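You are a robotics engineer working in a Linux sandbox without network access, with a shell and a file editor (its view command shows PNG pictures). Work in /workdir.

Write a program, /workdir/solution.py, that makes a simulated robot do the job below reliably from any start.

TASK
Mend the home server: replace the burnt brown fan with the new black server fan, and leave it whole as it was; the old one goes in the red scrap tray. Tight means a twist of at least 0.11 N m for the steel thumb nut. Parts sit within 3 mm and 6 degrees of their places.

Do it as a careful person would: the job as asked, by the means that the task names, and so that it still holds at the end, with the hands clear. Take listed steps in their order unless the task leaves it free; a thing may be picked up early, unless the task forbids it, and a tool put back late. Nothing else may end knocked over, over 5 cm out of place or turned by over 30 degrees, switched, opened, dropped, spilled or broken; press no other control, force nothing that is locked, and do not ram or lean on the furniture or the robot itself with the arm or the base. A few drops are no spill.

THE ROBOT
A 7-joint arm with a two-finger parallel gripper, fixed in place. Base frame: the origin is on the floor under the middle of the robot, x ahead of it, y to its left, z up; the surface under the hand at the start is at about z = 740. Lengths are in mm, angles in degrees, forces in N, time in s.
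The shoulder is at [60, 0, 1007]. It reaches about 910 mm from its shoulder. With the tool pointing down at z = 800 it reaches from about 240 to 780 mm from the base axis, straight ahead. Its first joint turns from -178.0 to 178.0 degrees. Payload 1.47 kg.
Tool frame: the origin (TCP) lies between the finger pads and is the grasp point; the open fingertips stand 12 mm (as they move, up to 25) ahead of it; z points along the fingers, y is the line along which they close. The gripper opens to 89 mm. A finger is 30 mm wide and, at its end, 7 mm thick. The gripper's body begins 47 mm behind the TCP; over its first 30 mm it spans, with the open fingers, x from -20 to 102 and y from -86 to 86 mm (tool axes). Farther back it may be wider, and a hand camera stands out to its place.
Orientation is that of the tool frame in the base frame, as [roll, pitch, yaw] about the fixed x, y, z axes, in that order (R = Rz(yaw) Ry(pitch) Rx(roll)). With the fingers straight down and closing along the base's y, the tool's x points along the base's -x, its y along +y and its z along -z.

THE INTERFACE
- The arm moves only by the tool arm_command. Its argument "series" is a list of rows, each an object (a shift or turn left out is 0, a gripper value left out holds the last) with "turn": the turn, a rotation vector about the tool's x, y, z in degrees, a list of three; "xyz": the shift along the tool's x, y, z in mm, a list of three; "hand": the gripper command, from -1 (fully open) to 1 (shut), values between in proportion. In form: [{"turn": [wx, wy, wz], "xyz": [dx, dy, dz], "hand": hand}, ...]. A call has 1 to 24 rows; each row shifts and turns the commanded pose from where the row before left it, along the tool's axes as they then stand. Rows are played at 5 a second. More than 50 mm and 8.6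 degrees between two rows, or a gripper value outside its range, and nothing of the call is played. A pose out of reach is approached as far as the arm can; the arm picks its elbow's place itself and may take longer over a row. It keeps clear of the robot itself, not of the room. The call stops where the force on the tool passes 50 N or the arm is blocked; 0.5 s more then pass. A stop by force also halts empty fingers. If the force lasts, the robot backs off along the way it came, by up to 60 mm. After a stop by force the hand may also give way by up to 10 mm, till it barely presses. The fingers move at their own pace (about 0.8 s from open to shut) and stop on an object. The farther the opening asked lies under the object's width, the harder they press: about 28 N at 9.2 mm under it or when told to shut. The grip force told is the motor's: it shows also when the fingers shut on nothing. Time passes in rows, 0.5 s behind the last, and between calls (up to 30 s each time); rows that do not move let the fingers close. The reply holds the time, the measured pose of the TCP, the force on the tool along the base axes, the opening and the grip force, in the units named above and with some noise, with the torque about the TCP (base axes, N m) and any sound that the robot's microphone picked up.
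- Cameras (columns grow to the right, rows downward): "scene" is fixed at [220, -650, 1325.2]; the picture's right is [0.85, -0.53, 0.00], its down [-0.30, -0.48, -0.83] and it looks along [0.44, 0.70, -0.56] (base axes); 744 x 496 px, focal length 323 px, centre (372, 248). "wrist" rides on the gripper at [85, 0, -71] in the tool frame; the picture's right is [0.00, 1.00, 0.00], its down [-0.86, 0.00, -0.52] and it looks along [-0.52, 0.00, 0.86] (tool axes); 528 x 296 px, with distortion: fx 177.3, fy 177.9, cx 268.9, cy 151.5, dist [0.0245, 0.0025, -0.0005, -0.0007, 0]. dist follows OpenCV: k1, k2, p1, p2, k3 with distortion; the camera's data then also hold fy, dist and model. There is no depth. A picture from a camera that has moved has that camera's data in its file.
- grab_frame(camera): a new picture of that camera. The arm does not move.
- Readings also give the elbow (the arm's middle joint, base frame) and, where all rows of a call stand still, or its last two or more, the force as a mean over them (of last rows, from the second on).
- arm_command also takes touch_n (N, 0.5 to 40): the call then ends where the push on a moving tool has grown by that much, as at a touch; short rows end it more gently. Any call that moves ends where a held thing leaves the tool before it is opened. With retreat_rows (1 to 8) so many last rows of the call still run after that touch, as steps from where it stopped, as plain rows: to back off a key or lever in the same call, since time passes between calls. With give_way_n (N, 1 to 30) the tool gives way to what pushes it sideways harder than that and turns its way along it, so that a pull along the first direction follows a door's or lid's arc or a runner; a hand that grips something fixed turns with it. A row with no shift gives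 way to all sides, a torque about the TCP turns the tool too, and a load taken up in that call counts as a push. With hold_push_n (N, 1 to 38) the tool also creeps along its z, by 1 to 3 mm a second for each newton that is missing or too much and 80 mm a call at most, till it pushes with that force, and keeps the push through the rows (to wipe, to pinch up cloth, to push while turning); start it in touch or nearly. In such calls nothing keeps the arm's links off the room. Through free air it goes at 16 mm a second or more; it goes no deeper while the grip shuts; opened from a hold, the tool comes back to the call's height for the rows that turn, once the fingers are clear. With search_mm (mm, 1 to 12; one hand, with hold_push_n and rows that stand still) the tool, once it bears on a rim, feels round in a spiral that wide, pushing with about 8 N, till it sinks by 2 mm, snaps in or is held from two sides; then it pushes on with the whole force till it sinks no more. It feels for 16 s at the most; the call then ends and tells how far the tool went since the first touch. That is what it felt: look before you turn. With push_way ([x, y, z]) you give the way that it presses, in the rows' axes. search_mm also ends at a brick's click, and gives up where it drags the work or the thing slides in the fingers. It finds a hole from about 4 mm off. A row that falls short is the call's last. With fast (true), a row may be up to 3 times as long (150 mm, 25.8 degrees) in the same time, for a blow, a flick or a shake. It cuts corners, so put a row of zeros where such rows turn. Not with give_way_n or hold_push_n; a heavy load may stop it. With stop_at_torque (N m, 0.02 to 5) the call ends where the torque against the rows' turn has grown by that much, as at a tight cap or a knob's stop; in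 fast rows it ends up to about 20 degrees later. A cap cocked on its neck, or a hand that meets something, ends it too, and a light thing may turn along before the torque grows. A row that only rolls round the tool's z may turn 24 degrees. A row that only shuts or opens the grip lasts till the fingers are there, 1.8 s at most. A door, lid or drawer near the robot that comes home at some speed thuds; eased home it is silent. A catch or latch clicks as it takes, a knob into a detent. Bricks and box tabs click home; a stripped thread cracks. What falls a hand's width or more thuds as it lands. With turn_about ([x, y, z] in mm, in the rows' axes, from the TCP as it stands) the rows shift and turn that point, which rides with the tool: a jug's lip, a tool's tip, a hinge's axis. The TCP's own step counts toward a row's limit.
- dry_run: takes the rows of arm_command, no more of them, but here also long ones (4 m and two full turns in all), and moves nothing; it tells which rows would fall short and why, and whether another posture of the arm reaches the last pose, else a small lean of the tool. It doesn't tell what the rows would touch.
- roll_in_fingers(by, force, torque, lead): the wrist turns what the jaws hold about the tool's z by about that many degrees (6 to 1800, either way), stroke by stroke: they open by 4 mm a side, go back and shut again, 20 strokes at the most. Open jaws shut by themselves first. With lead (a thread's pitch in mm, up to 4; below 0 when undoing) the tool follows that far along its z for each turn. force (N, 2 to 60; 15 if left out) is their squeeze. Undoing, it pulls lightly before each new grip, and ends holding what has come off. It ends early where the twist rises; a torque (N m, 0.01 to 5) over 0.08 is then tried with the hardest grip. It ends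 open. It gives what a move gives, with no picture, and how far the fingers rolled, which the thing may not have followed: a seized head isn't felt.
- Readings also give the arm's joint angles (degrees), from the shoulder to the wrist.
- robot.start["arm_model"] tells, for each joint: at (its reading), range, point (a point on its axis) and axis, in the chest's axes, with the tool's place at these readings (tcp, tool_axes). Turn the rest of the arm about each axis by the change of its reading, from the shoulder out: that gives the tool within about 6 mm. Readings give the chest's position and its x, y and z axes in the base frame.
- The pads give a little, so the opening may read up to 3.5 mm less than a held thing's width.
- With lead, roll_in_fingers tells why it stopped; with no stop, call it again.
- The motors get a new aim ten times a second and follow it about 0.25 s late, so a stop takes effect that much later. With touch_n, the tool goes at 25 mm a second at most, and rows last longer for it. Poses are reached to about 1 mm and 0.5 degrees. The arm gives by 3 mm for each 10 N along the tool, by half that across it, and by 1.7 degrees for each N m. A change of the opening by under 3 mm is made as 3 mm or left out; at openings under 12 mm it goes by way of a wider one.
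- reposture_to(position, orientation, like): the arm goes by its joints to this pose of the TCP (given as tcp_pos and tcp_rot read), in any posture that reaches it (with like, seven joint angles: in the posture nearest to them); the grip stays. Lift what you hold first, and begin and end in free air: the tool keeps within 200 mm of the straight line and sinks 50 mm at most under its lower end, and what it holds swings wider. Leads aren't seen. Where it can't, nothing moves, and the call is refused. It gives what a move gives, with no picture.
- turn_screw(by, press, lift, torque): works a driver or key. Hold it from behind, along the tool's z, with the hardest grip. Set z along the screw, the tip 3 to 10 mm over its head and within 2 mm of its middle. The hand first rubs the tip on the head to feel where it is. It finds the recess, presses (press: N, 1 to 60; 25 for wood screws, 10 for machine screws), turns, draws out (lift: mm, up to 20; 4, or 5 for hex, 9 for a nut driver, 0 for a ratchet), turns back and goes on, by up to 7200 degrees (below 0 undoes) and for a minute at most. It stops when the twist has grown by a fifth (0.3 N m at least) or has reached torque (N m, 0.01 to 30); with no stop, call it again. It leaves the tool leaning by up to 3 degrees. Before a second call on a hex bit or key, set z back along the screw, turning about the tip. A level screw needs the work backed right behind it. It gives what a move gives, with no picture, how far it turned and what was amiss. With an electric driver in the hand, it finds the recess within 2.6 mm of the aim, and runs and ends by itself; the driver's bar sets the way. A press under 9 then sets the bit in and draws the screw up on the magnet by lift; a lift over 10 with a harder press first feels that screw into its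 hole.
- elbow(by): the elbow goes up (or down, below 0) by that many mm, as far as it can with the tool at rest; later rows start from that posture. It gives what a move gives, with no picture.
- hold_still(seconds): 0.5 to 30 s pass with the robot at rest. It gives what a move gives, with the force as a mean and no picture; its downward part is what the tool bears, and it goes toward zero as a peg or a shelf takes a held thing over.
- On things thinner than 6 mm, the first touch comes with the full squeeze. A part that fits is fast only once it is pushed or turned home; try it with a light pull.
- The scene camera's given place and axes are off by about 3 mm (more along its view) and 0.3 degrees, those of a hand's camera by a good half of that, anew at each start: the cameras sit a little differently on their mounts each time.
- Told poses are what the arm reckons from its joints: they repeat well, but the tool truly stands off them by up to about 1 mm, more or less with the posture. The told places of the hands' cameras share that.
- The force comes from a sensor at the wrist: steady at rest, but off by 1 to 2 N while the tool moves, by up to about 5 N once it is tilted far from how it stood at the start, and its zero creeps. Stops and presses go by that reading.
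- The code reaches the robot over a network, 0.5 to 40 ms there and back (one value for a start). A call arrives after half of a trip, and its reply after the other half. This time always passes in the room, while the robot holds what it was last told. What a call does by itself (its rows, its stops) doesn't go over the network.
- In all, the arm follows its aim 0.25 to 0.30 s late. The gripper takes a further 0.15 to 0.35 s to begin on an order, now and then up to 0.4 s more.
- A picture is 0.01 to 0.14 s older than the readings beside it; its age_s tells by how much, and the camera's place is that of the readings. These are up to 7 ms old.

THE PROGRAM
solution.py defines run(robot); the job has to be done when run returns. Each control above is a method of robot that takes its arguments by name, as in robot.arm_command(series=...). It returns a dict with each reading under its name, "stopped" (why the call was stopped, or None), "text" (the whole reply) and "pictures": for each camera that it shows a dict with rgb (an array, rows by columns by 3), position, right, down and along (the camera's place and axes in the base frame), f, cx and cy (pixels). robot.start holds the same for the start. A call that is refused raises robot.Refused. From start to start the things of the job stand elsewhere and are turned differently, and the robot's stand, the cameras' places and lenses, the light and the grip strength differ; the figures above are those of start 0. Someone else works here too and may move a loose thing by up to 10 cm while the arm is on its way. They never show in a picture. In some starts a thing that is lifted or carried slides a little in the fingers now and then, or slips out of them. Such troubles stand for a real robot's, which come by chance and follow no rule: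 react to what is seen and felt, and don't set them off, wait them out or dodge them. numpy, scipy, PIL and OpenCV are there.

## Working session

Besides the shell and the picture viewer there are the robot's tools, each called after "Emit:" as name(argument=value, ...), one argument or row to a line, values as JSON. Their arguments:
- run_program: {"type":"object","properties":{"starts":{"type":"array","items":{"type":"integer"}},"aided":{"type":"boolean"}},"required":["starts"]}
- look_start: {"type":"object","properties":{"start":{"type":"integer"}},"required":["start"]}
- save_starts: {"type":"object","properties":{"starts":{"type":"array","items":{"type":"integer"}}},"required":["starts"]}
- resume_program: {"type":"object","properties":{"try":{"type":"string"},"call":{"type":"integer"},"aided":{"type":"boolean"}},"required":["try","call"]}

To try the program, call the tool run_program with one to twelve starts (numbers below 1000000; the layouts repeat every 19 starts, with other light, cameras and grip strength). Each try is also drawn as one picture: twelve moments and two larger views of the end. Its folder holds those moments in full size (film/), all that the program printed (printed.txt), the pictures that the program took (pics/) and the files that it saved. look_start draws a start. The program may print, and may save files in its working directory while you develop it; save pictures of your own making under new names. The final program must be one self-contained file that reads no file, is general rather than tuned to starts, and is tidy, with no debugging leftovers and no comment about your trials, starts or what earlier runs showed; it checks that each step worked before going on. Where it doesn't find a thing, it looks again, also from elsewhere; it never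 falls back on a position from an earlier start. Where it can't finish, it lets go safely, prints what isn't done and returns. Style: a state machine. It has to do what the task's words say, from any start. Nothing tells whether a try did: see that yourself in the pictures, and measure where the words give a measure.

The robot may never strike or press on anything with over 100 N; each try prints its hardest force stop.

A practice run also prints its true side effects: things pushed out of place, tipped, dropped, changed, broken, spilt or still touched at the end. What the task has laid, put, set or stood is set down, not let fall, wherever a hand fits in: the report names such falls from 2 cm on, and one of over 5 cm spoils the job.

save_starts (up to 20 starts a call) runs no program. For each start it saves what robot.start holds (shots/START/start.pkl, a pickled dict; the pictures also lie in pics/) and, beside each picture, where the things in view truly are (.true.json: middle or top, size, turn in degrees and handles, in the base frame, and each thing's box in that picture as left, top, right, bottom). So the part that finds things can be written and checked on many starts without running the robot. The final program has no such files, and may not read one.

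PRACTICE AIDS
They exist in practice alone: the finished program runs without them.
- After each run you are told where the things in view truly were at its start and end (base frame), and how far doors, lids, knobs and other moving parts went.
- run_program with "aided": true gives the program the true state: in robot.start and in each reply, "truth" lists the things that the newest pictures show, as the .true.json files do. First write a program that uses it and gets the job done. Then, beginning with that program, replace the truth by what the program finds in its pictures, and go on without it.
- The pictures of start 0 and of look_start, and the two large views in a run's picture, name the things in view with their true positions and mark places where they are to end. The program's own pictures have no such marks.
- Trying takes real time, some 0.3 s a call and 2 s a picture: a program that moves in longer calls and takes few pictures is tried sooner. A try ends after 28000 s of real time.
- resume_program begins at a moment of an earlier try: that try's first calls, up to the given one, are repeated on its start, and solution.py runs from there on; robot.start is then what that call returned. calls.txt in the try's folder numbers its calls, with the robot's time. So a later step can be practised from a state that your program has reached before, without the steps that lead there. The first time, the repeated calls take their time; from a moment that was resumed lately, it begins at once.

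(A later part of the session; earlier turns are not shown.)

View /workdir/runs/013_start5/film.png

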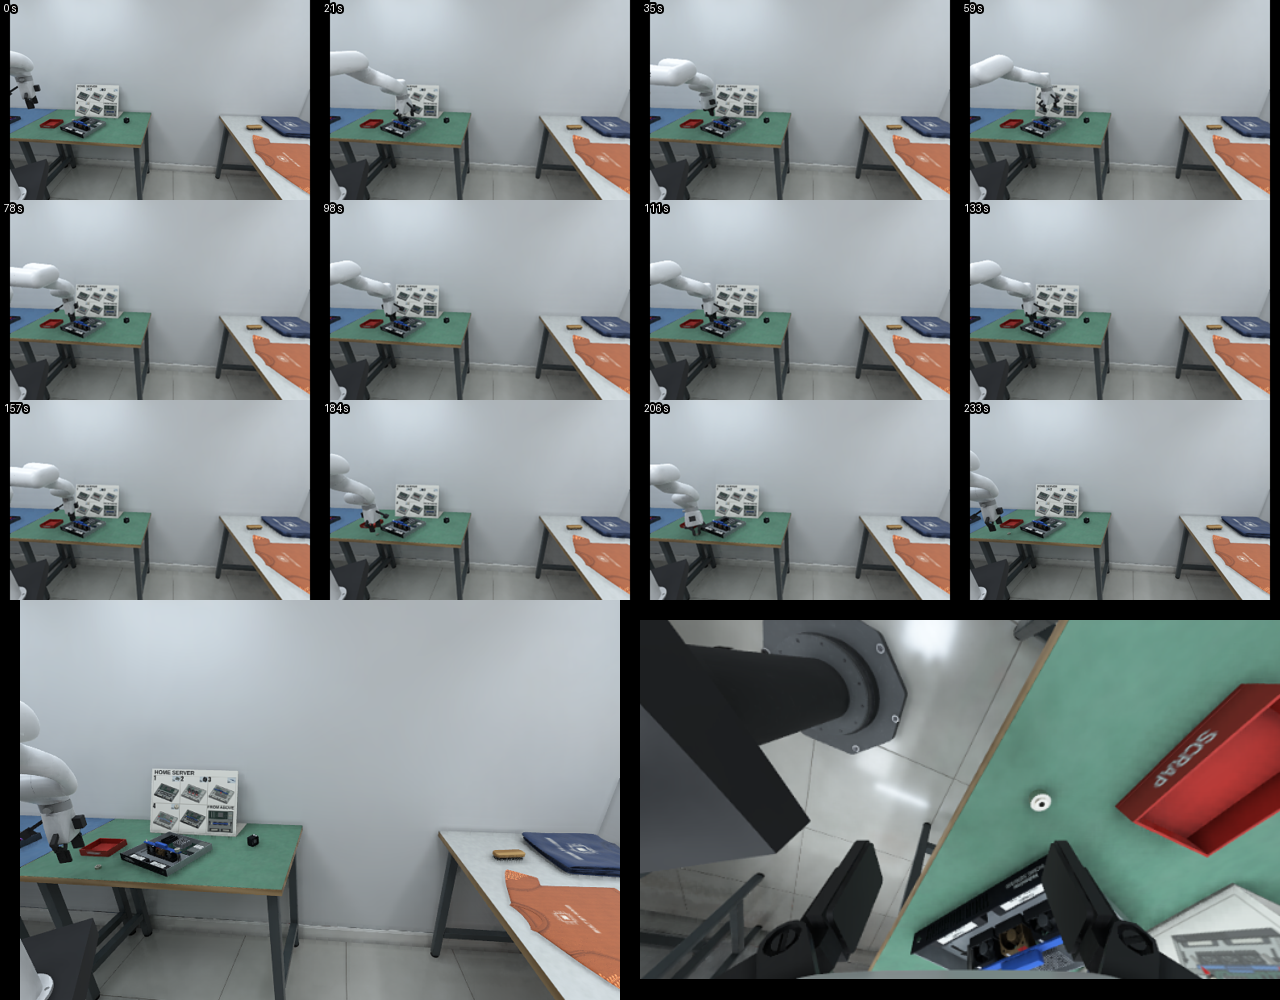

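```bash
cd /workdir/dev; wc -l src/*.py; cat src/a_head.py src/b_view.py src/c_find.py
```

```text
  101 src/a_head.py
  130 src/b_view.py
  166 src/c_find.py
  122 src/d_table.py
  141 src/d_tumble.py
  218 src/e_arm.py
  948 src/f_job.py
 1826 total
"""Replace the burnt fan of the home server: nuts off, bar off, fans swapped, bar on, nuts tight."""
from collections import Counter
from contextlib import suppress
from dataclasses import dataclass, field, replace
from itertools import product

import cv2
import numpy as np
from scipy.optimize import least_squares
from scipy.spatial.transform import Rotation

# The parts, in mm. Heights count from the table.
STUD_SPAN = 180.0
NUT_TOP = 60.5
NUT_HEIGHT = 13.0
NUT_WIDTH = 20.0
NUT_PROFILE = ((0, 6.5), (10, 6.5), (10, -3.5), (6, -3.5), (6, -6.5), (0, -6.5))
COLLAR_HEIGHT = 3.0
PITCH = 0.8
BAR_SEAT = 45.0
BAR_SIZE = (204.0, 14.0)
BAR_PLATE = 3.0
HANDLE_SIZE = (60.0, 12.0)
HANDLE_TOP = 17.0
FAN_SIZE = (40.0, 28.0)
FAN_HEIGHT = 40.0
FAN_SEAT = 5.0
FAN_SLOTS = (-52.0, 0.0, 52.0)
ARROW_OFFSET = 12.4
CASE_SIZE = (264.0, 213.0)
CASE_OFFSET = 21.0
CASE_BLOCKS = (  # u, v, length, width, height
    (0, 21, 264, 213, 5), (-131, 21, 3, 213, 31), (131, 21, 3, 213, 31), (0, -84, 264, 3, 31), (0, 127, 264, 3, 31),
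    (-60, -64, 100, 33, 20), (60, -64, 100, 33, 20), (0, 0, 152, 34, 19), (-90, 0, 11, 11, 61), (90, 0, 11, 11, 61),
    (-77, 88, 37, 60, 26), (0, 89, 56, 49, 28), (102, 86, 49, 81, 26))
TRAY_SIZE = (120.0, 100.0)
TRAY_FLOOR = 4.0
TRAY_RIM = 28.0
TALL = 260.0

# The hand.
FULL_OPENING = 88.8
FINGER_TIP = 25.0
FINGER_WIDTH = 30.0
STRONG_LEAN = 30.0
UP = np.array([0.0, 0.0, 1.0])


# ---------------------------------------------------------------- geometry

def wrap(angle, period=360.0):
    return (angle + period / 2) % period - period / 2


def heading(vector):
    return float(np.degrees(np.arctan2(vector[1], vector[0])))


def towards(angle):
    return np.array([np.cos(np.radians(angle)), np.sin(np.radians(angle))])


def at(point, z):
    return np.array([point[0], point[1], z], float)


def distance(a, b):
    return float(np.hypot(a[0] - b[0], a[1] - b[1]))


def pointing_down(facing, lean=0.0, tilt=0.0):
    """Tool axes: camera side towards `facing`, fingertips swung that way by `lean` and sideways by `tilt` degrees."""
    return Rotation.from_euler('ZYX', (facing, -lean, 180 + tilt), degrees=True).as_matrix()


class Frame:
    """A place and a direction on the table; u runs along the direction, v to its left."""

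    def __init__(self, origin, yaw=0.0):
        self.origin = np.array(origin[:2], float)
        self.yaw = float(yaw)
        self.axes = np.array([towards(yaw), towards(yaw + 90)])

    def point(self, u, v=0.0):
        return self.origin + np.multiply.outer(u, self.axes[0]) + np.multiply.outer(v, self.axes[1])

    def local(self, points):
        return (np.asarray(points)[..., :2] - self.origin) @ self.axes.T

    def moved(self, u, v=0.0, turn=0.0):
        return Frame(self.point(u, v), self.yaw + turn)

    def corners(self, size):
        return self.point(np.array((-1, 1, 1, -1)) * size[0] / 2, np.array((-1, -1, 1, 1)) * size[1] / 2)

    def gap(self, points, size):
        """Distance of the points from a rectangle of this size round the origin."""
        outside = np.maximum(np.abs(self.local(points)) - np.divide(size, 2), 0)
        return np.linalg.norm(outside, axis=-1)


# ---------------------------------------------------------------- pictures

class View:
    """A picture and its camera; `mount` is the camera's turn and shift away from its told place."""

    def __init__(self, picture, mount=np.zeros(6)):
        self.picture = picture
        self.rgb = np.asarray(picture['rgb'])
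        self.focal = np.array([picture['f'], picture.get('fy', picture['f'])], float)
        self.centre = np.array([picture['cx'], picture['cy']], float)
        self.lens = np.array(picture.get('dist', np.zeros(5)), float)
        self.clear = np.ones(self.rgb.shape[:2], np.uint8)
        self.remount(mount)

    def remount(self, mount):
        told = np.array([self.picture['right'], self.picture['down'], self.picture['along']], float)
        self.axes = Rotation.from_rotvec(mount[:3], degrees=True).as_matrix() @ told
        self.position = np.asarray(self.picture['position'], float) + mount[3:] @ told

    def project(self, points):
        seen = (np.asarray(points, float) - self.position) @ self.axes.T
        depth = np.maximum(seen[..., 2], 1.0)
        x, y = seen[..., 0] / depth, seen[..., 1] / depth
        k1, k2, p1, p2, k3 = self.lens
        r = np.minimum(x * x + y * y, 9.0)
        gain = 1 + r * (k1 + r * (k2 + r * k3))
        bent = np.stack([x * gain + 2 * p1 * x * y + p2 * (r + 2 * x * x),
                         y * gain + 2 * p2 * x * y + p1 * (r + 2 * y * y)], -1)
        return np.clip(bent * self.focal + self.centre, -5000, 5000)

    def hide(self, corners):
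        """Leaves out the part of the picture that a convex body covers."""
        outline = cv2.convexHull(np.round(self.project(corners)).astype(np.int32))
        cv2.fillConvexPoly(self.clear, outline, 0)

    def hide_fingers(self, tcp, axes, opening):
        pad, tip = opening / 2, finger_tip(opening)
        for side in (-1, 1):
            finger = [(x, side * y, z) for x in (-17, 17)
                      for y, z in ((pad - 1, tip + 2), (pad + 10, tip + 2), (pad - 1, -20), (pad + 20, -20))]
            link = [(x, side * y, z) for x in (-20, 20)
                    for y, z in ((pad, tip - 38), (pad + 26, tip - 38), (min(pad, 20), -50), (pad + 52, -50))]
            self.hide(tcp + np.array(finger) @ axes.T)
            self.hide(tcp + np.array(link) @ axes.T)
        self.hide(tcp + np.array([(x, y, z) for x in (-20, 22) for y in (-86, 86) for z in (-44, -70)]) @ axes.T)


def finger_tip(opening):
    """How far the fingertips stand ahead of the TCP."""
    return float(np.interp(opening, (28, 45, 60, 89), (FINGER_TIP, 23.5, 21, 12)))


class Plan:
    """What a view shows of a level plane, as seen from straight above; columns run along u, rows along v."""

    def __init__(self, view, frame, z, half, step):
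        self.frame, self.z, self.step, self.camera = frame, z, step, view.position
        self.middle = np.round(np.broadcast_to(half, 2) / step).astype(int)
        self.u, self.v = np.meshgrid(*[np.arange(-n, n + 1) * step for n in self.middle])
        self.xy = frame.point(self.u, self.v)
        pixels = view.project(np.dstack([self.xy, np.full(self.u.shape, z)])).astype(np.float32)
        self.rgb = cv2.remap(view.rgb, pixels, None, cv2.INTER_CUBIC,
                             borderMode=cv2.BORDER_REPLICATE).astype(np.float32)
        self.seen = cv2.remap(view.clear, pixels, None, cv2.INTER_NEAREST) > 0
        self.grey = self.rgb.mean(axis=2)

    def point(self, column, row):
        return self.frame.point((column - self.middle[0]) * self.step, (row - self.middle[1]) * self.step)

    def cells(self, points):
        """Column and row at which points of any height show."""
        stretch = (self.camera[2] - self.z) / (self.camera[2] - points[..., 2:])
        return self.frame.local(self.camera + (points - self.camera) * stretch) / self.step + self.middle

    def read(self, image, points):
        """The image's values where a table of points shows."""
        return cv2.remap(image.astype(np.float32), self.cells(points).astype(np.float32), None, cv2.INTER_LINEAR)

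    def ring_mean(self, image, inner, outer):
        n = int(outer / self.step) + 1
        radius = np.hypot(*np.mgrid[-n:n + 1, -n:n + 1]) * self.step
        ring = np.clip(np.minimum(radius - inner, outer - radius) / self.step + 0.5, 0, 1)
        return cv2.filter2D(image.astype(np.float32), -1, (ring / ring.sum()).astype(np.float32))


def peak(score):
    """Column and row of the highest score, finer than a pixel, and that score."""
    row, column = np.unravel_index(np.argmax(score[1:-1, 1:-1]), np.subtract(score.shape, 2))
    near = score[row:row + 3, column:column + 3]
    shifts = [np.clip((a - c) / min(2 * (a - 2 * b + c), -1e-9), -0.5, 0.5) for a, b, c in (near[1], near[:, 1])]
    return column + 1 + shifts[0], row + 1 + shifts[1], float(near[1, 1])


def find_nut(view, guess, z, within):
    """The middle of a nut's top face near the guess: an even, colourless disc round a dark hole."""
    step = 0.4 if within < 25 else 0.8
    plan = Plan(view, Frame(guess), z, within + 15, step)
    face = plan.ring_mean(plan.grey, 4.2, 8.2)
    unevenness = np.sqrt(np.maximum(plan.ring_mean(plan.grey ** 2, 4.2, 8.2) - face ** 2, 0))
    hole = face - plan.ring_mean(plan.grey, -1, 3.0)
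    outline = np.sqrt(np.maximum(plan.ring_mean(plan.grey ** 2, 11.5, 14) + face ** 2
                                 - 2 * face * plan.ring_mean(plan.grey, 11.5, 14), 0))
    tint = plan.ring_mean(np.ptp(plan.rgb, axis=2), 4.2, 8.2)
    score = hole / (unevenness + 0.03 * face + 1)
    score *= (outline > 0.1 * face) & (tint < 0.33 * face) & (plan.ring_mean(plan.seen, -1, 7) > 0.99)
    score *= np.hypot(plan.u, plan.v) <= within
    column, row, best = peak(score)
    if best < 1.2:
        return None
    close = distance_map(plan, column, row) < 2.0
    column, row, _ = peak(cv2.GaussianBlur(hole, (0, 0), 0.8 / step) * close)
    return plan.point(column, row)


def distance_map(plan, column, row):
    return np.hypot(plan.u - (column - plan.middle[0]) * plan.step, plan.v - (row - plan.middle[1]) * plan.step)


def calibrate(sightings, bar, z):
    """Fits the hand camera's mount and the bar's frame to sightings (picture, side, pixel) of the two nuts."""
    def misfit(values):
        frame = bar.moved(*values[6:])
        errors = [View(picture, values[:6]).project(at(frame.point(side * STUD_SPAN / 2), z)) - pixel
                  for picture, side, pixel in sightings]
        return np.concatenate([np.ravel(errors) / 0.4, values[:3] / 0.3, values[3:6] / (2, 2, 4)])

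    fit = least_squares(misfit, np.zeros(9), loss='soft_l1', f_scale=2.0)
    return fit.x[:6], bar.moved(*fit.x[6:]), 0.4 * float(np.median(np.abs(fit.fun[:-6])))


def blueness(rgb):
    red, green, blue = np.moveaxis(rgb, -1, 0)
    return np.clip((blue - np.maximum(red, 0.4 * red + 0.6 * green)) / (blue + 25) / 0.4 - 0.25, 0, 1)


def redness(rgb):
    red, green, blue = np.moveaxis(rgb, -1, 0)
    return np.clip((red - np.maximum(green, blue)) / (red + 15) / 0.25 - 0.8, 0, 1)


def brownness(rgb):
    red, green, blue = np.moveaxis(rgb, -1, 0)
    return np.clip((red - blue) / (red + blue + 15) / 0.05 - 1.5, 0, 1) * (red > green) * (redness(rgb) < 0.5)


def greyness(rgb):
    return np.clip(4 - np.ptp(rgb, axis=-1) / (rgb.mean(axis=-1) + 10) / 0.085, 0, 1)


def box(u, v, length, width):
    """Signed distance from a rectangle's outline, below zero inside."""
    return np.maximum(np.abs(u) - length / 2, np.abs(v) - width / 2)


def arrow_shape(u, v):
    across = np.abs(u - ARROW_OFFSET)
    shaft = box(across, v + 4.8, 4.2, 18.0)
    head = np.maximum(2.7 - v, 0.86 * across + 0.51 * (v - 13.4))
    return np.minimum(shaft, head), box(u - 2, v, 36, 27) < 0


def bar_shape(u, v):
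    hole = 3.25 - np.hypot(np.abs(u) - STUD_SPAN / 2, v)
    return np.maximum(box(u, v, *BAR_SIZE), hole), (box(u, v, *BAR_SIZE) < 9) & (np.abs(u) > 20)


def bar_hole_shape(u, v):
    return np.maximum(np.abs(v) - BAR_SIZE[1] / 2, 3.25 - np.hypot(u, v)), box(u, v, 14, 12) < 0


def clamped_bar_shape(u, v):
    return box(u, v, STUD_SPAN - NUT_WIDTH, BAR_SIZE[1] + 2), box(u, v, 290, 70) < 0


def tray_shape(u, v):
    return box(u, v, *TRAY_SIZE), box(u, v, *TRAY_SIZE) < 25


def match(plan, image, shape, radius, turns, faint, allowed=True):
    """Where a shape, bright on dark, fits the image best: its frame and the correlation.

    `shape` gives the signed distance from its outline and the part of the plane that counts;
    a contrast as low as `faint` is marked down."""
    n = int(radius / plan.step)
    grid = np.dstack(np.meshgrid(*[np.arange(-n, n + 1) * plan.step] * 2))
    seen = plan.seen.astype(np.float32)
    image = (image * seen).astype(np.float32)

    def total(values, weights):
        return cv2.filter2D(values, -1, weights.astype(np.float32), borderType=cv2.BORDER_CONSTANT)

    best, best_score = None, -1.0
    for turn in turns:
        outline, counts = shape(*np.moveaxis(Frame((0, 0), turn).local(grid), -1, 0))
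        weight = counts / counts.sum()
        drawn = np.clip(0.5 - outline / (2 * plan.step), 0, 1)
        share = np.maximum(total(seen, weight), 0.05)
        mean, drawn_mean = total(image, weight) / share, total(seen, weight * drawn) / share
        spread = np.maximum(total(image ** 2, weight) / share - mean ** 2, 0)
        full_spread = np.sum(weight * drawn ** 2) - np.sum(weight * drawn) ** 2
        drawn_spread = np.maximum(total(seen, weight * drawn ** 2) / share - drawn_mean ** 2, 0.6 * full_spread)
        joint = total(image, weight * drawn) / share - mean * drawn_mean
        score = joint / np.sqrt((spread + faint ** 2) * drawn_spread) * np.minimum(share / 0.6, 1) * allowed
        column, row, top = peak(score)
        if top > best_score:
            best, best_score = Frame(plan.point(column, row), plan.frame.yaw + turn), top
    return best, best_score


def find_shape(view, guess, z, within, turn_range, shape, radius, paint, faint, steps):
    """Matches a shape near a guessed frame, first roughly and then finely."""
    turn_step = min(np.degrees(2.5 * steps[0] / radius), 9.0)
    for step in steps:
        plan = Plan(view, guess, z, within + radius, step)
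        turns = np.arange(-(turn_range // turn_step), turn_range // turn_step + 1) * turn_step
        guess, score = match(plan, paint(plan.rgb), shape, radius, turns, faint, np.hypot(plan.u, plan.v) <= within)
        within, turn_range, turn_step = 3 * step, min(turn_range, turn_step), turn_step / 5
    return guess, score


def brightness(rgb):
    return rgb.mean(axis=2)


def find_fan(view, guess, z, within, turn_range=180):
    """A fan by the white arrow on its top; the arrow points along the frame's v."""
    frame, score = find_shape(view, guess, z, within, turn_range, arrow_shape, 26, brightness, 10, (1.0, 0.4))
    top = Plan(view, frame.moved(-4), z, (9, 10), 1.0).grey
    arrow = Plan(view, frame.moved(ARROW_OFFSET), z, (1, 8), 1.0).grey
    return frame if score > 0.68 and arrow.mean() > 2 * top.mean() else None


def find_bar(view, guess, z, within, turn_range=90):
    frame, score = find_shape(view, guess, z, within, turn_range, bar_shape, 114, blueness, 0.1, (2.0, 0.7))
    return frame if score > 0.7 else None


def find_tray(view, guess, z, within):
    frame, score = find_shape(view, guess, z, within, 90, tray_shape, 115, redness, 0.1, (5.0, 2.5))
    return frame if score > 0.7 else None


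def find_clamped_bars(view, around, z, within, count):
    """The likeliest places of a blue bar between two nuts, best first, each with its score."""
    plan = Plan(view, Frame(around), z, within + 150, 5.0)
    allowed = np.hypot(plan.u, plan.v) <= within
    found = []
    for _ in range(count):
        rough, score = match(plan, blueness(plan.rgb), clamped_bar_shape, 150, range(-90, 90, 6), 0.05, allowed)
        if score < 0.45:
            break
        allowed &= rough.gap(plan.xy, (0, 0)) > 100
        found.append(find_shape(view, rough, z, 12, 6, clamped_bar_shape, 150, blueness, 0.05, (2.0,)))
    return sorted(found, key=lambda entry: -entry[1])


def texture(plan):
    """The fine pattern of a plan, free of its lighting."""
    fine, broad = (cv2.GaussianBlur(plan.grey, (0, 0), width / plan.step) for width in (1.2 * plan.step, 8))
    return (fine - broad) / (broad + 20) * cv2.erode(plan.seen.astype(np.uint8), np.ones((9, 9)))


class Likeness:
    """The server's looks from one pose of the hand, by which it is found again as its parts come and go."""

    def __init__(self, view, frame, z):
        self.z = z
        self.patterns = {}
        for step in (2.5, 1.0):
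            plan = Plan(view, frame, z, (135, 130), step)
            lasting = (box(plan.u, plan.v - CASE_OFFSET, *CASE_SIZE) < -4) & (np.abs(plan.v) > 24)
            self.patterns[step] = (texture(plan) * lasting).astype(np.float32)

    def best(self, view, guess, step, within, turns):
        pattern = self.patterns[step]
        found = []
        for turn in turns:
            plan = Plan(view, guess.moved(0, 0, turn), self.z, np.add((135, 130), within), step)
            image = texture(plan).astype(np.float32)
            energy = cv2.matchTemplate(image ** 2, (pattern != 0).astype(np.float32), cv2.TM_CCORR)
            score = cv2.matchTemplate(image, pattern, cv2.TM_CCORR) / np.sqrt((energy + 1) * np.sum(pattern ** 2))
            column, row, top = peak(score)
            found.append((top, plan.point(column + pattern.shape[1] // 2, row + pattern.shape[0] // 2)))
        scores = np.array([top for top, _ in found])
        index, _, top = peak(np.tile(np.pad(scores, 1, 'reflect'), (3, 1)))
        return Frame(found[int(scores.argmax())][1], guess.yaw + np.interp(index - 1, range(len(turns)), turns)), top

    def find(self, view, guess):
        """The bar's frame as the view shows it, or None."""
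        frame, score = self.best(view, guess, 1.0, 6, np.arange(-1.5, 1.6, 0.5))
        if score < 0.7:
            rough, _ = self.best(view, guess, 2.5, 130, np.arange(-40, 41, 2.5))
            frame, score = self.best(view, rough, 1.0, 8, np.arange(-2.5, 2.6, 0.5))
        return frame if score > 0.3 else None
```

```bash
cd /workdir/dev; cat src/d_table.py src/d_tumble.py
```

```text
# ---------------------------------------------------------------- the table

def case_gap(server, points):
    return server.moved(0, CASE_OFFSET).gap(points, CASE_SIZE)


def commonest(colours):
    """The colour that most of the samples share, whatever their shade."""
    colours = colours[::len(colours) // 1000 + 1] + 1
    hues = colours / colours.sum(axis=1, keepdims=True)
    alike = np.linalg.norm(hues[:, None] - hues, axis=2) < 0.02
    return np.median(colours[alike[alike.sum(axis=1).argmax()]], axis=0)


def opened(mask, size):
    return cv2.morphologyEx(mask.astype(np.uint8), cv2.MORPH_OPEN,
                            cv2.getStructuringElement(cv2.MORPH_ELLIPSE, (size, size)))


class Table:
    """A map of the table round the server: where it is bare, and where something tall stands on it."""
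    STEP = 3.0

    def __init__(self, views, server, z):
        self.z, self.server, self.views = z, server, views
        self.plans = [Plan(view, Frame(server.origin), z, 600, self.STEP) for view in views]
        self.xy = self.plans[0].xy
        gap = case_gap(server, self.xy)
        beside = (gap > 30) & (gap < 110) & (np.abs(server.local(self.xy)[..., 1]) < 90)
        self.colour = commonest(np.concatenate([plan.rgb[beside & plan.seen & (redness(plan.rgb) < 0.2)]
                                                for plan in self.plans]))
        bare = np.any([self.shows_bare(plan) for plan in self.plans], axis=0) & (gap > 3)
        _, labels, stats, _ = cv2.connectedComponentsWithStats(opened(bare, 3))
        self.bare = (labels > 0) & (stats[labels, cv2.CC_STAT_AREA] * self.STEP ** 2 > 8000)
        top = np.zeros(self.bare.shape, np.uint8)
        cv2.fillConvexPoly(top, cv2.convexHull(cv2.findNonZero(self.bare.astype(np.uint8))), 1)
        self.top = top > 0
        red = np.any([redness(plan.rgb) > 0.5 for plan in self.plans], axis=0)
        self.tall = opened(self.top & ~self.bare & ~red & (gap > 25), 25) > 0

    def shows_bare(self, plan):
        smooth = cv2.GaussianBlur(plan.rgb, (0, 0), 1.0) + 1
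        light = smooth.sum(axis=2)
        hue = self.colour / self.colour.sum()
        tolerance = np.clip(0.45 * np.linalg.norm(hue - 1 / 3), 0.02, 0.045)
        same = np.linalg.norm(smooth / light[..., None] - hue, axis=2) < tolerance
        return plan.seen & same & (light > 0.4 * self.colour.sum())

    def darkness(self, rgb):
        return np.clip((0.55 - brightness(rgb) / self.colour.mean()) / 0.15, 0, 1)

    def room(self, free):
        return cv2.distanceTransform(free.astype(np.uint8), cv2.DIST_L2, 5) * self.STEP

    def read(self, image, points):
        return look_up(image, self.plans[0].frame.local(points) / self.STEP + self.plans[0].middle)

    def patches(self, paint, size):
        """Middles of the patches of some paint that lie on the table outside the server, likeliest first."""
        found = []
        where = self.top & ~self.tall & (case_gap(self.server, self.xy) > 5)
        for plan in self.plans:
            bare = self.shows_bare(plan)
            around = plan.ring_mean(bare | (redness(plan.rgb) > 0.5), size + 10, size + 25)
            score = plan.ring_mean(paint(plan.rgb) * (where & plan.seen & ~bare), -1, size / 2) * np.minimum(around, 0.6)
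            for _ in range(4):
                column, row, top = peak(score)
                if top > 0.1:
                    found.append((top, plan.point(column, row)))
                score[distance_map(plan, column, row) < size + 20] = 0
        places = []
        for _, point in sorted(found, key=lambda entry: -entry[0]):
            if all(distance(point, other) > 45 for other in places):
                places.append(point)
        return places


def look_up(image, cells):
    cells = np.clip(np.round(cells).astype(int), 0, np.subtract(image.shape[::-1], 1))
    return image[cells[..., 1], cells[..., 0]]


def hand_outline(opening):
    """Points on the outside of the fingers, the gripper, its camera and the wrist, in the tool's axes."""
    pad, tip = opening / 2, finger_tip(opening)
    half = [(x, y, tip - back) for x in np.linspace(-0.5, 0.5, 7) * FINGER_WIDTH
            for back in (0, 5, 10, 15, 21, 28, 38, 46, 54, 62)
            for y in (pad, pad + np.interp(back, (0, 22, 38, 62), (7, 10, 24, 44)))]
    half += [(x, y, -47) for x in range(-20, 103, 10) for y in np.linspace(0, 50 if x > 20 else pad + 46, 7)]
    half += [(*(towards(angle) * (45, 66)), z) for z in range(-67, -180, -11) for angle in range(0, 181, 12)]
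    half += [(*(125 * towards(angle)), -250) for angle in range(0, 181, 30)]
    return np.concatenate([half, np.multiply(half, (1, -1, 1))])


class Relief:
    """The heights of all that is known to stand on the table; blocks are (frame, size, height)."""
    FINE = 2

    def __init__(self, table, blocks):
        self.z, self.step = table.z, table.STEP / self.FINE
        self.corner = table.xy[0, 0]
        self.heights = TALL * np.kron(table.tall, np.ones((self.FINE, self.FINE))).astype(np.float32)
        for frame, size, height in sorted(blocks, key=lambda block: block[2]):
            cells = (frame.corners(np.add(size, 1)) - self.corner) / self.step
            cv2.fillConvexPoly(self.heights, np.round(cells).astype(np.int32), float(height))

    def height(self, points):
        return look_up(self.heights, (points[..., :2] - self.corner) / self.step)

    def clearance(self, points):
        """How high the lowest of some points stays over what is under it."""
        return np.min(points[..., 2] - self.z - self.height(points), axis=-1)

    def veil(self, plan):
        """The level at which each line of sight of a plan meets something."""
        veil = np.zeros(plan.grey.shape, np.float32)
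        for height in np.arange(3, 63, 3):
            shrink = (plan.camera[2] - self.z - height) / (plan.camera[2] - plan.z)
            veil[self.height(plan.camera[:2] + (plan.xy - plan.camera[:2]) * shrink) >= height] = height
        return self.z + veil


# ---------------------------------------------------------------- parts that have fallen

@dataclass
class Skin:
    """Points all over a part, counted from its middle, each with its outward normal and the area it stands for."""
    points: np.ndarray
    normals: np.ndarray
    areas: np.ndarray
    polished: bool = False

    @classmethod
    def of_blocks(cls, *blocks):
        rows = []
        for size, level in blocks:
            for axis, normal in enumerate(np.eye(3)):
                counts = [1 if other == axis else int(np.ceil(size[other] / 5)) for other in range(3)]
                grid = np.stack(np.meshgrid(*[(np.arange(n) + 0.5) / n - 0.5 for n in counts]), -1).reshape(-1, 3)
                area = np.prod(size) / size[axis] / len(grid)
                rows += [((point + side * normal / 2) * size + level * UP, side * normal, area)
                         for point in grid for side in (-1, 1)]
        return cls(*map(np.array, zip(*rows)))

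    @classmethod
    def of_turned_steel(cls, profile):
        """The profile is a chain of (radius, level) from the top down."""
        spokes = [np.array([at(towards(angle), 0), UP]) for angle in range(0, 360, 12)]
        rows = []
        for start, run in zip(profile, np.diff(profile, axis=0)):
            length = np.linalg.norm(run)
            count = int(np.ceil(length / 2))
            for point in start + np.outer(np.arange(count) + 0.5, run) / count:
                area = 2 * np.pi * point[0] * length / count / len(spokes)
                rows += [(point @ spoke, (-run[1], run[0]) @ spoke / length, area) for spoke in spokes]
        return cls(*map(np.array, zip(*rows)), polished=True)


@dataclass
class Body:
    """A part's middle and its own axes, however it lies."""
    centre: np.ndarray
    axes: np.ndarray

    def points(self, skin):
        return self.centre + skin.points @ self.axes.T


def changed(plan, earlier):
    """Where a plan differs from an earlier one of the same place by more than light and a small shift explain."""
    now, before = (cv2.GaussianBlur(each.rgb, (0, 0), 0.7) for each in (plan, earlier))
    both = plan.seen & earlier.seen
    before *= np.median((plan.grey[both] + 1) / (earlier.grey[both] + 1))
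    near = np.ones((3, 3), np.uint8)
    excess = np.maximum(now - cv2.dilate(before, near), cv2.erode(before, near) - now).max(axis=2)
    return np.clip(excess / (0.1 * brightness(before) + 5) - 1, 0, 1) * both


class Sight:
    """What one plan says for (1) and against (-1) a part showing at each of its places."""

    def __init__(self, plan, painted, foreign, veil):
        self.plan, self.veil = plan, veil
        self.evidence = (foreign * painted - (1 - foreign) * (1 - 0.85 * painted)) * plan.seen

    def read(self, points, blur=0.0):
        evidence = cv2.GaussianBlur(self.evidence, (0, 0), blur / self.plan.step) if blur else self.evidence
        return self.plan.read(evidence, points) * (points[..., 2] > self.plan.read(self.veil, points) - 5)


def agreement(sights, skin, centres, turns, scale=1.0):
    """For many poses of a part: the evidence within its outlines in all sights, and the area of those outlines."""
    points = centres[:, None] + scale * skin.points @ turns.transpose(0, 2, 1)
    evidence = area = 0
    for sight in sights:
        rays = sight.plan.camera - centres
        rays = np.einsum('pj,pjk->pk', rays / np.linalg.norm(rays, axis=1, keepdims=True), turns)
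        shown = np.maximum(rays @ skin.normals.T, 0) * skin.areas * scale ** 2
        evidence, area = evidence + (sight.read(points) * shown).sum(axis=1), area + shown.sum(axis=1)
    return evidence, area


def fit_body(sights, skin, start):
    """The pose near a point in which a part's outlines best cover the evidence, by climbing from many guesses."""
    random = np.random.default_rng(0)
    extent = skin.points.max(axis=0)
    lever = np.sqrt(extent @ extent - extent ** 2)
    turns = Rotation.random(1500, random).as_matrix()
    centres = start + random.normal(0, 2, (1500, 3))
    best = np.argsort(-agreement(sights, skin, centres, turns)[0])[:20]
    centres, turns = centres[best], turns[best]
    for stride in np.geomspace(6, 0.4, 30):
        steps = random.normal(0, stride, (20, 16, 6)) * (random.random((20, 16, 6)) < 0.5)
        steps[:, 0] = 0
        steps = steps.reshape(-1, 6)
        centres, turns = np.repeat(centres, 16, axis=0), np.repeat(turns, 16, axis=0)
        centres += np.einsum('pjk,pk->pj', turns, steps[:, :3] * np.maximum(extent / 25, 0.6))
        turns = turns @ Rotation.from_rotvec(steps[:, 3:] / lever).as_matrix()
        scores = agreement(sights, skin, centres, turns)[0].reshape(20, 16)
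        best = np.arange(20) * 16 + scores.argmax(axis=1)
        centres, turns = centres[best], turns[best]
    best = scores.max(axis=1).argmax()
    return Body(centres[best], turns[best])


def find_body(sights, skin, xy, levels):
    """A part in any pose over the given places and levels, alone in its patch of evidence; or None."""
    extent = skin.points.max(axis=0)
    grid = np.stack([np.column_stack([xy, np.full(len(xy), level)]) for level in levels])
    score = np.mean([sight.read(grid, extent.min() / 2) for sight in sights], axis=0).ravel()
    grid = grid.reshape(-1, 3)
    for _ in range(3):
        if score.max() < 0.15:
            break
        near = np.linalg.norm(grid - grid[score.argmax()], axis=1) < 2 * extent.max() + 5
        body = fit_body(sights, skin, np.average(grid[near], 0, np.maximum(score[near] - score.max() / 2, 0)))
        (evidence, area), (enlarged, _) = (agreement(sights, skin, body.centre[None], body.axes[None], scale)
                                           for scale in (1, 1.6))
        if evidence > 0.25 * area and enlarged < 1.25 * evidence:
            return body
        score[near] = 0
    return None


def arrow_up(sights, body):
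    """The fan's body with its third axis through the face that bears the arrow, or else through the least seen one."""
    along = np.linspace(-9, 9, 7)[:, None] * body.axes[:, 1]
    faces = []
    for turn in (0, 90, 180, 270):
        axes = body.axes @ Rotation.from_euler('y', turn, degrees=True).as_matrix()
        middle = body.centre + FAN_HEIGHT / 2 * axes[:, 2]
        stripes = middle + np.arange(-14, 15, 2)[:, None, None] * axes[:, 0] + along
        shown = [(sight.plan.camera - middle) @ axes[:, 2] / np.linalg.norm(sight.plan.camera - middle)
                 for sight in sights]
        contrasts = []
        for sight, share in zip(sights, shown):
            if share > 0.25 and sight.plan.read(sight.plan.seen, stripes).min() > 0.9:
                shades = sight.plan.read(sight.plan.grey, stripes).mean(axis=1) + 10
                contrasts.append(shades.max() / np.median(shades))
        faces.append((np.mean(contrasts) if contrasts else 1.8 - 0.2 * max(shown), axes))
    return Body(body.centre, max(faces, key=lambda face: face[0])[1])
```

```bash
cd /workdir/dev; cat src/e_arm.py
```

```text
# ---------------------------------------------------------------- the arm

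class Dropped(Exception):
    """The held thing has left the fingers."""


class Failed(Exception):
    """A step did not work; it may be tried again."""


class Hopeless(Exception):
    """The job cannot be finished."""


@dataclass
class Pose:
    point: np.ndarray
    z: float
    facing: float
    lean: float = 0.0
    tilt: float = 0.0

    @property
    def position(self):
        return at(self.point, self.z)

    @property
    def axes(self):
        return pointing_down(self.facing, self.lean, self.tilt)

    def at_height(self, z):
        return replace(self, z=z)

    def hand(self, opening):
        return self.position + hand_outline(opening) @ self.axes.T


class Arm:
    """Moves in the base frame, by keeping track of the commanded pose that the rows count from."""

    def __init__(self, robot):
        self.robot = robot
        self.reading = robot.start
        self.aim, self.aim_axes = self.position, self.axes
        self.holding = False
        model = robot.start['arm_model']
        joints = np.array(model['point'], float)
        along = np.array(model['tool_axes'], float)[2]
        hand = np.array(model['tcp']) - joints[4]
        self.shoulder = np.array(robot.start['chest position']) + joints[0] @ np.array(robot.start['chest axes'])
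        self.span = np.linalg.norm(joints[3] - joints[1]) + np.linalg.norm(joints[4] - joints[3])
        self.hand_length = abs(hand @ along)
        self.hand_offset = np.linalg.norm(np.cross(hand, along))

    @property
    def position(self):
        return np.array(self.reading['tcp_pos'], float)

    @property
    def axes(self):
        return Rotation.from_euler('xyz', self.reading['tcp_rot'], degrees=True).as_matrix()

    @property
    def pose(self):
        """The commanded pose, rid of slight slants."""
        facing, pitch, roll = Rotation.from_matrix(self.aim_axes).as_euler('ZYX', degrees=True)
        lean, tilt = (angle if abs(angle) > 4 else 0.0 for angle in (-pitch, wrap(roll - 180)))
        return Pose(self.aim[:2], self.aim[2], facing, lean, tilt)

    @property
    def opening(self):
        return float(self.reading['grip_width'])

    def bearing(self, point):
        return heading(np.subtract(point[:2], self.shoulder[:2]))

    def radius(self, point):
        return distance(point, self.shoulder)

    def twist(self, point, facing):
        """How far the last joint stands from its middle."""
        return wrap(facing - self.bearing(point))

    def in_reach(self, position, axes, margin):
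        along = axes[:, 2]
        flange = position - self.hand_length * along - self.shoulder
        across = flange - (flange @ along) * along
        wrist = flange - self.hand_offset * across / np.linalg.norm(across)
        return np.linalg.norm(wrist) < self.span - margin

    def reaches(self, pose):
        return self.in_reach(pose.position, pose.axes, 8) and self.radius(pose.point) > 300

    def reaches_all_along(self, poses):
        return all(self.in_reach(position, axes, 0) for position, axes in self.way_through(poses, 35))

    def leaning(self, point, heights, facing):
        """The most upright pose that reaches the point at all of these heights, or None."""
        outward = np.sign(np.cos(np.radians(self.twist(point, facing))))
        for lean in (0, 5, 10, 15, 20, 25, 30, 35):
            poses = [Pose(point, z, facing, outward * lean) for z in heights]
            if all(map(self.reaches, poses)) and poses[0].lean > -16:
                return poses[0]
        return None

    def eased(self, pose):
        """The pose without a strong lean. Going into and out of such leans on the spot keeps the wrist from flipping."""
        return pose.lean > STRONG_LEAN and self.leaning(pose.point, [pose.z], pose.facing) or pose

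    def play(self, way, opening=None, **limits):
        """Plays one call through the given places and axes of the tool; returns whether it was stopped."""
        start, rows = self.aim, []
        for position, axes in way:
            shift = np.round((position - self.aim) @ self.aim_axes, 1)
            turn = np.round(Rotation.from_matrix(self.aim_axes.T @ axes).as_rotvec(degrees=True), 1)
            rows.append({'xyz': shift.tolist(), 'turn': turn.tolist()})
            self.aim = self.aim + self.aim_axes @ shift
            self.aim_axes = self.aim_axes @ Rotation.from_rotvec(turn, degrees=True).as_matrix()
        if opening is not None:
            rows[0]['hand'] = float(np.clip(1 - 2 * opening / FULL_OPENING, -1, 1))
        self.reading = self.robot.arm_command(series=rows, **limits)
        stopped = bool(self.reading['stopped'])
        line = self.aim - start
        if stopped and 'touch_n' in limits and line @ line > 1:
            self.aim = start + line * np.clip((self.position - start) @ line / (line @ line), 0, 1)
        elif stopped or 'hold_push_n' in limits:
            self.aim, self.aim_axes = self.position, self.axes
        pressing = np.linalg.norm(self.reading['force']) > 2
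        if np.linalg.norm(self.aim - self.position) > (5.0 if pressing else 1.8):
            self.aim = self.position
        if Rotation.from_matrix(self.aim_axes.T @ self.axes).magnitude() > np.radians(2.0 if pressing else 0.8):
            self.aim_axes = self.axes
        if self.holding and (self.opening < 7 or 'left the tool' in str(self.reading['stopped'])):
            self.holding = False
            raise Dropped
        return stopped

    def way_through(self, poses, step):
        way, position, axes = [], self.aim, self.aim_axes
        for pose in poses:
            swing = (self.twist(pose.point, pose.facing) - self.twist(position, heading(axes[:, 1]) + 90)
                     + wrap(self.bearing(pose.point) - self.bearing(position)))
            swing = np.radians(swing) * UP
            tilt = (Rotation.from_rotvec(-swing) * Rotation.from_matrix(pose.axes @ axes.T)).as_rotvec()
            shift = pose.position - position
            turn = np.degrees(np.linalg.norm(swing) + np.linalg.norm(tilt))
            count = int(max(np.linalg.norm(shift) / step, turn / 8.2) + 0.98)
            for share in np.arange(1, count + 1) / count:
                turned = Rotation.from_rotvec(swing * share) * Rotation.from_rotvec(tilt * share)
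                way.append((position + shift * share, turned.as_matrix() @ axes))
            position, axes = pose.position, pose.axes
        return way + [(position, axes)]

    def move(self, *poses, step=35.0, opening=None):
        """Goes through free air by way of the poses."""
        for _ in range(2):
            way = self.way_through(poses, step)
            while way:
                count = 20 if 24 < len(way) < 28 else 24
                rows, way = way[:count], way[count:]
                before = (self.aim, self.aim_axes)
                if self.play(rows, opening):
                    raise Failed('the arm was stopped on its way: %s' % self.reading['stopped'])
                if np.linalg.norm(self.reading['force']) > 10:
                    self.play([before, *rows][-2:-6:-1])
                    raise Failed('the hand met something on its way')
            if np.linalg.norm(self.position - poses[-1].position) < 1.8:
                return
            poses = poses[-1:]
        if np.linalg.norm(self.position - poses[-1].position) > 4:
            raise Failed('a pose is out of reach')

    def feel(self, z, force, step=1.5):
        """Goes straight down or up to a height; returns whether a touch of that force came first."""
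        heights = np.linspace(self.aim[2], z, int(abs(z - self.aim[2]) / step) + 2)[1:]
        way = [(at(self.aim, height), self.aim_axes) for height in heights]
        return any(self.play(way[first:first + 24], touch_n=force) for first in range(0, len(way), 24))

    def feel_in(self, force):
        """Searches round the place of a touch till the held part sinks in."""
        self.play([(self.aim, self.aim_axes)] * 4, hold_push_n=force, search_mm=4)

    def roll(self, angle, sink=0.0, per_row=23.5, **limits):
        """Turns about the tool's axis, clockwise from above; returns whether a limit stopped it."""
        count = int(abs(angle) / per_row) + 1
        return self.play([(self.aim + sink * share * self.aim_axes[:, 2],
                           self.aim_axes @ Rotation.from_euler('z', angle * share, degrees=True).as_matrix())
                          for share in np.arange(1, count + 1) / count], **limits)

    def weight(self):
        """The downward pull on the tool at rest."""
        self.reading = self.robot.hold_still(seconds=0.5)
        return -float(self.reading['force'][2])

    def set_fingers(self, opening):
        self.holding = False
        self.play([(self.aim, self.aim_axes)], opening)

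    def grip(self, width, light=False):
        """Shuts on a thing of this width; returns whether that is what the fingers met."""
        self.set_fingers(width - 6 if light else 0)
        return width - 4 < self.opening < width + 2

    def contorted(self):
        """Whether the wrist has flipped over, or the elbow hangs far to one side and cannot be lifted."""
        if abs(self.reading['joint angles'][2]) > 45:
            self.reading = self.robot.elbow(by=100)
        _, _, upper_arm, _, forearm, wrist, _ = self.reading['joint angles']
        return abs(upper_arm) > 70 or abs(forearm) > 90 or wrist < 0

    def unwind(self, pose):
        """Goes by the joints to a pose high in free air, in the plain posture with the elbow up."""
        like = [self.bearing(pose.point), 0, 0, 90, 0, 90, -self.twist(pose.point, pose.facing)]
        orientation = Rotation.from_matrix(pose.axes).as_euler('xyz', degrees=True)
        self.reading = self.robot.reposture_to(position=pose.position.tolist(), orientation=orientation.tolist(), like=like)
        self.aim, self.aim_axes = pose.position, pose.axes
```

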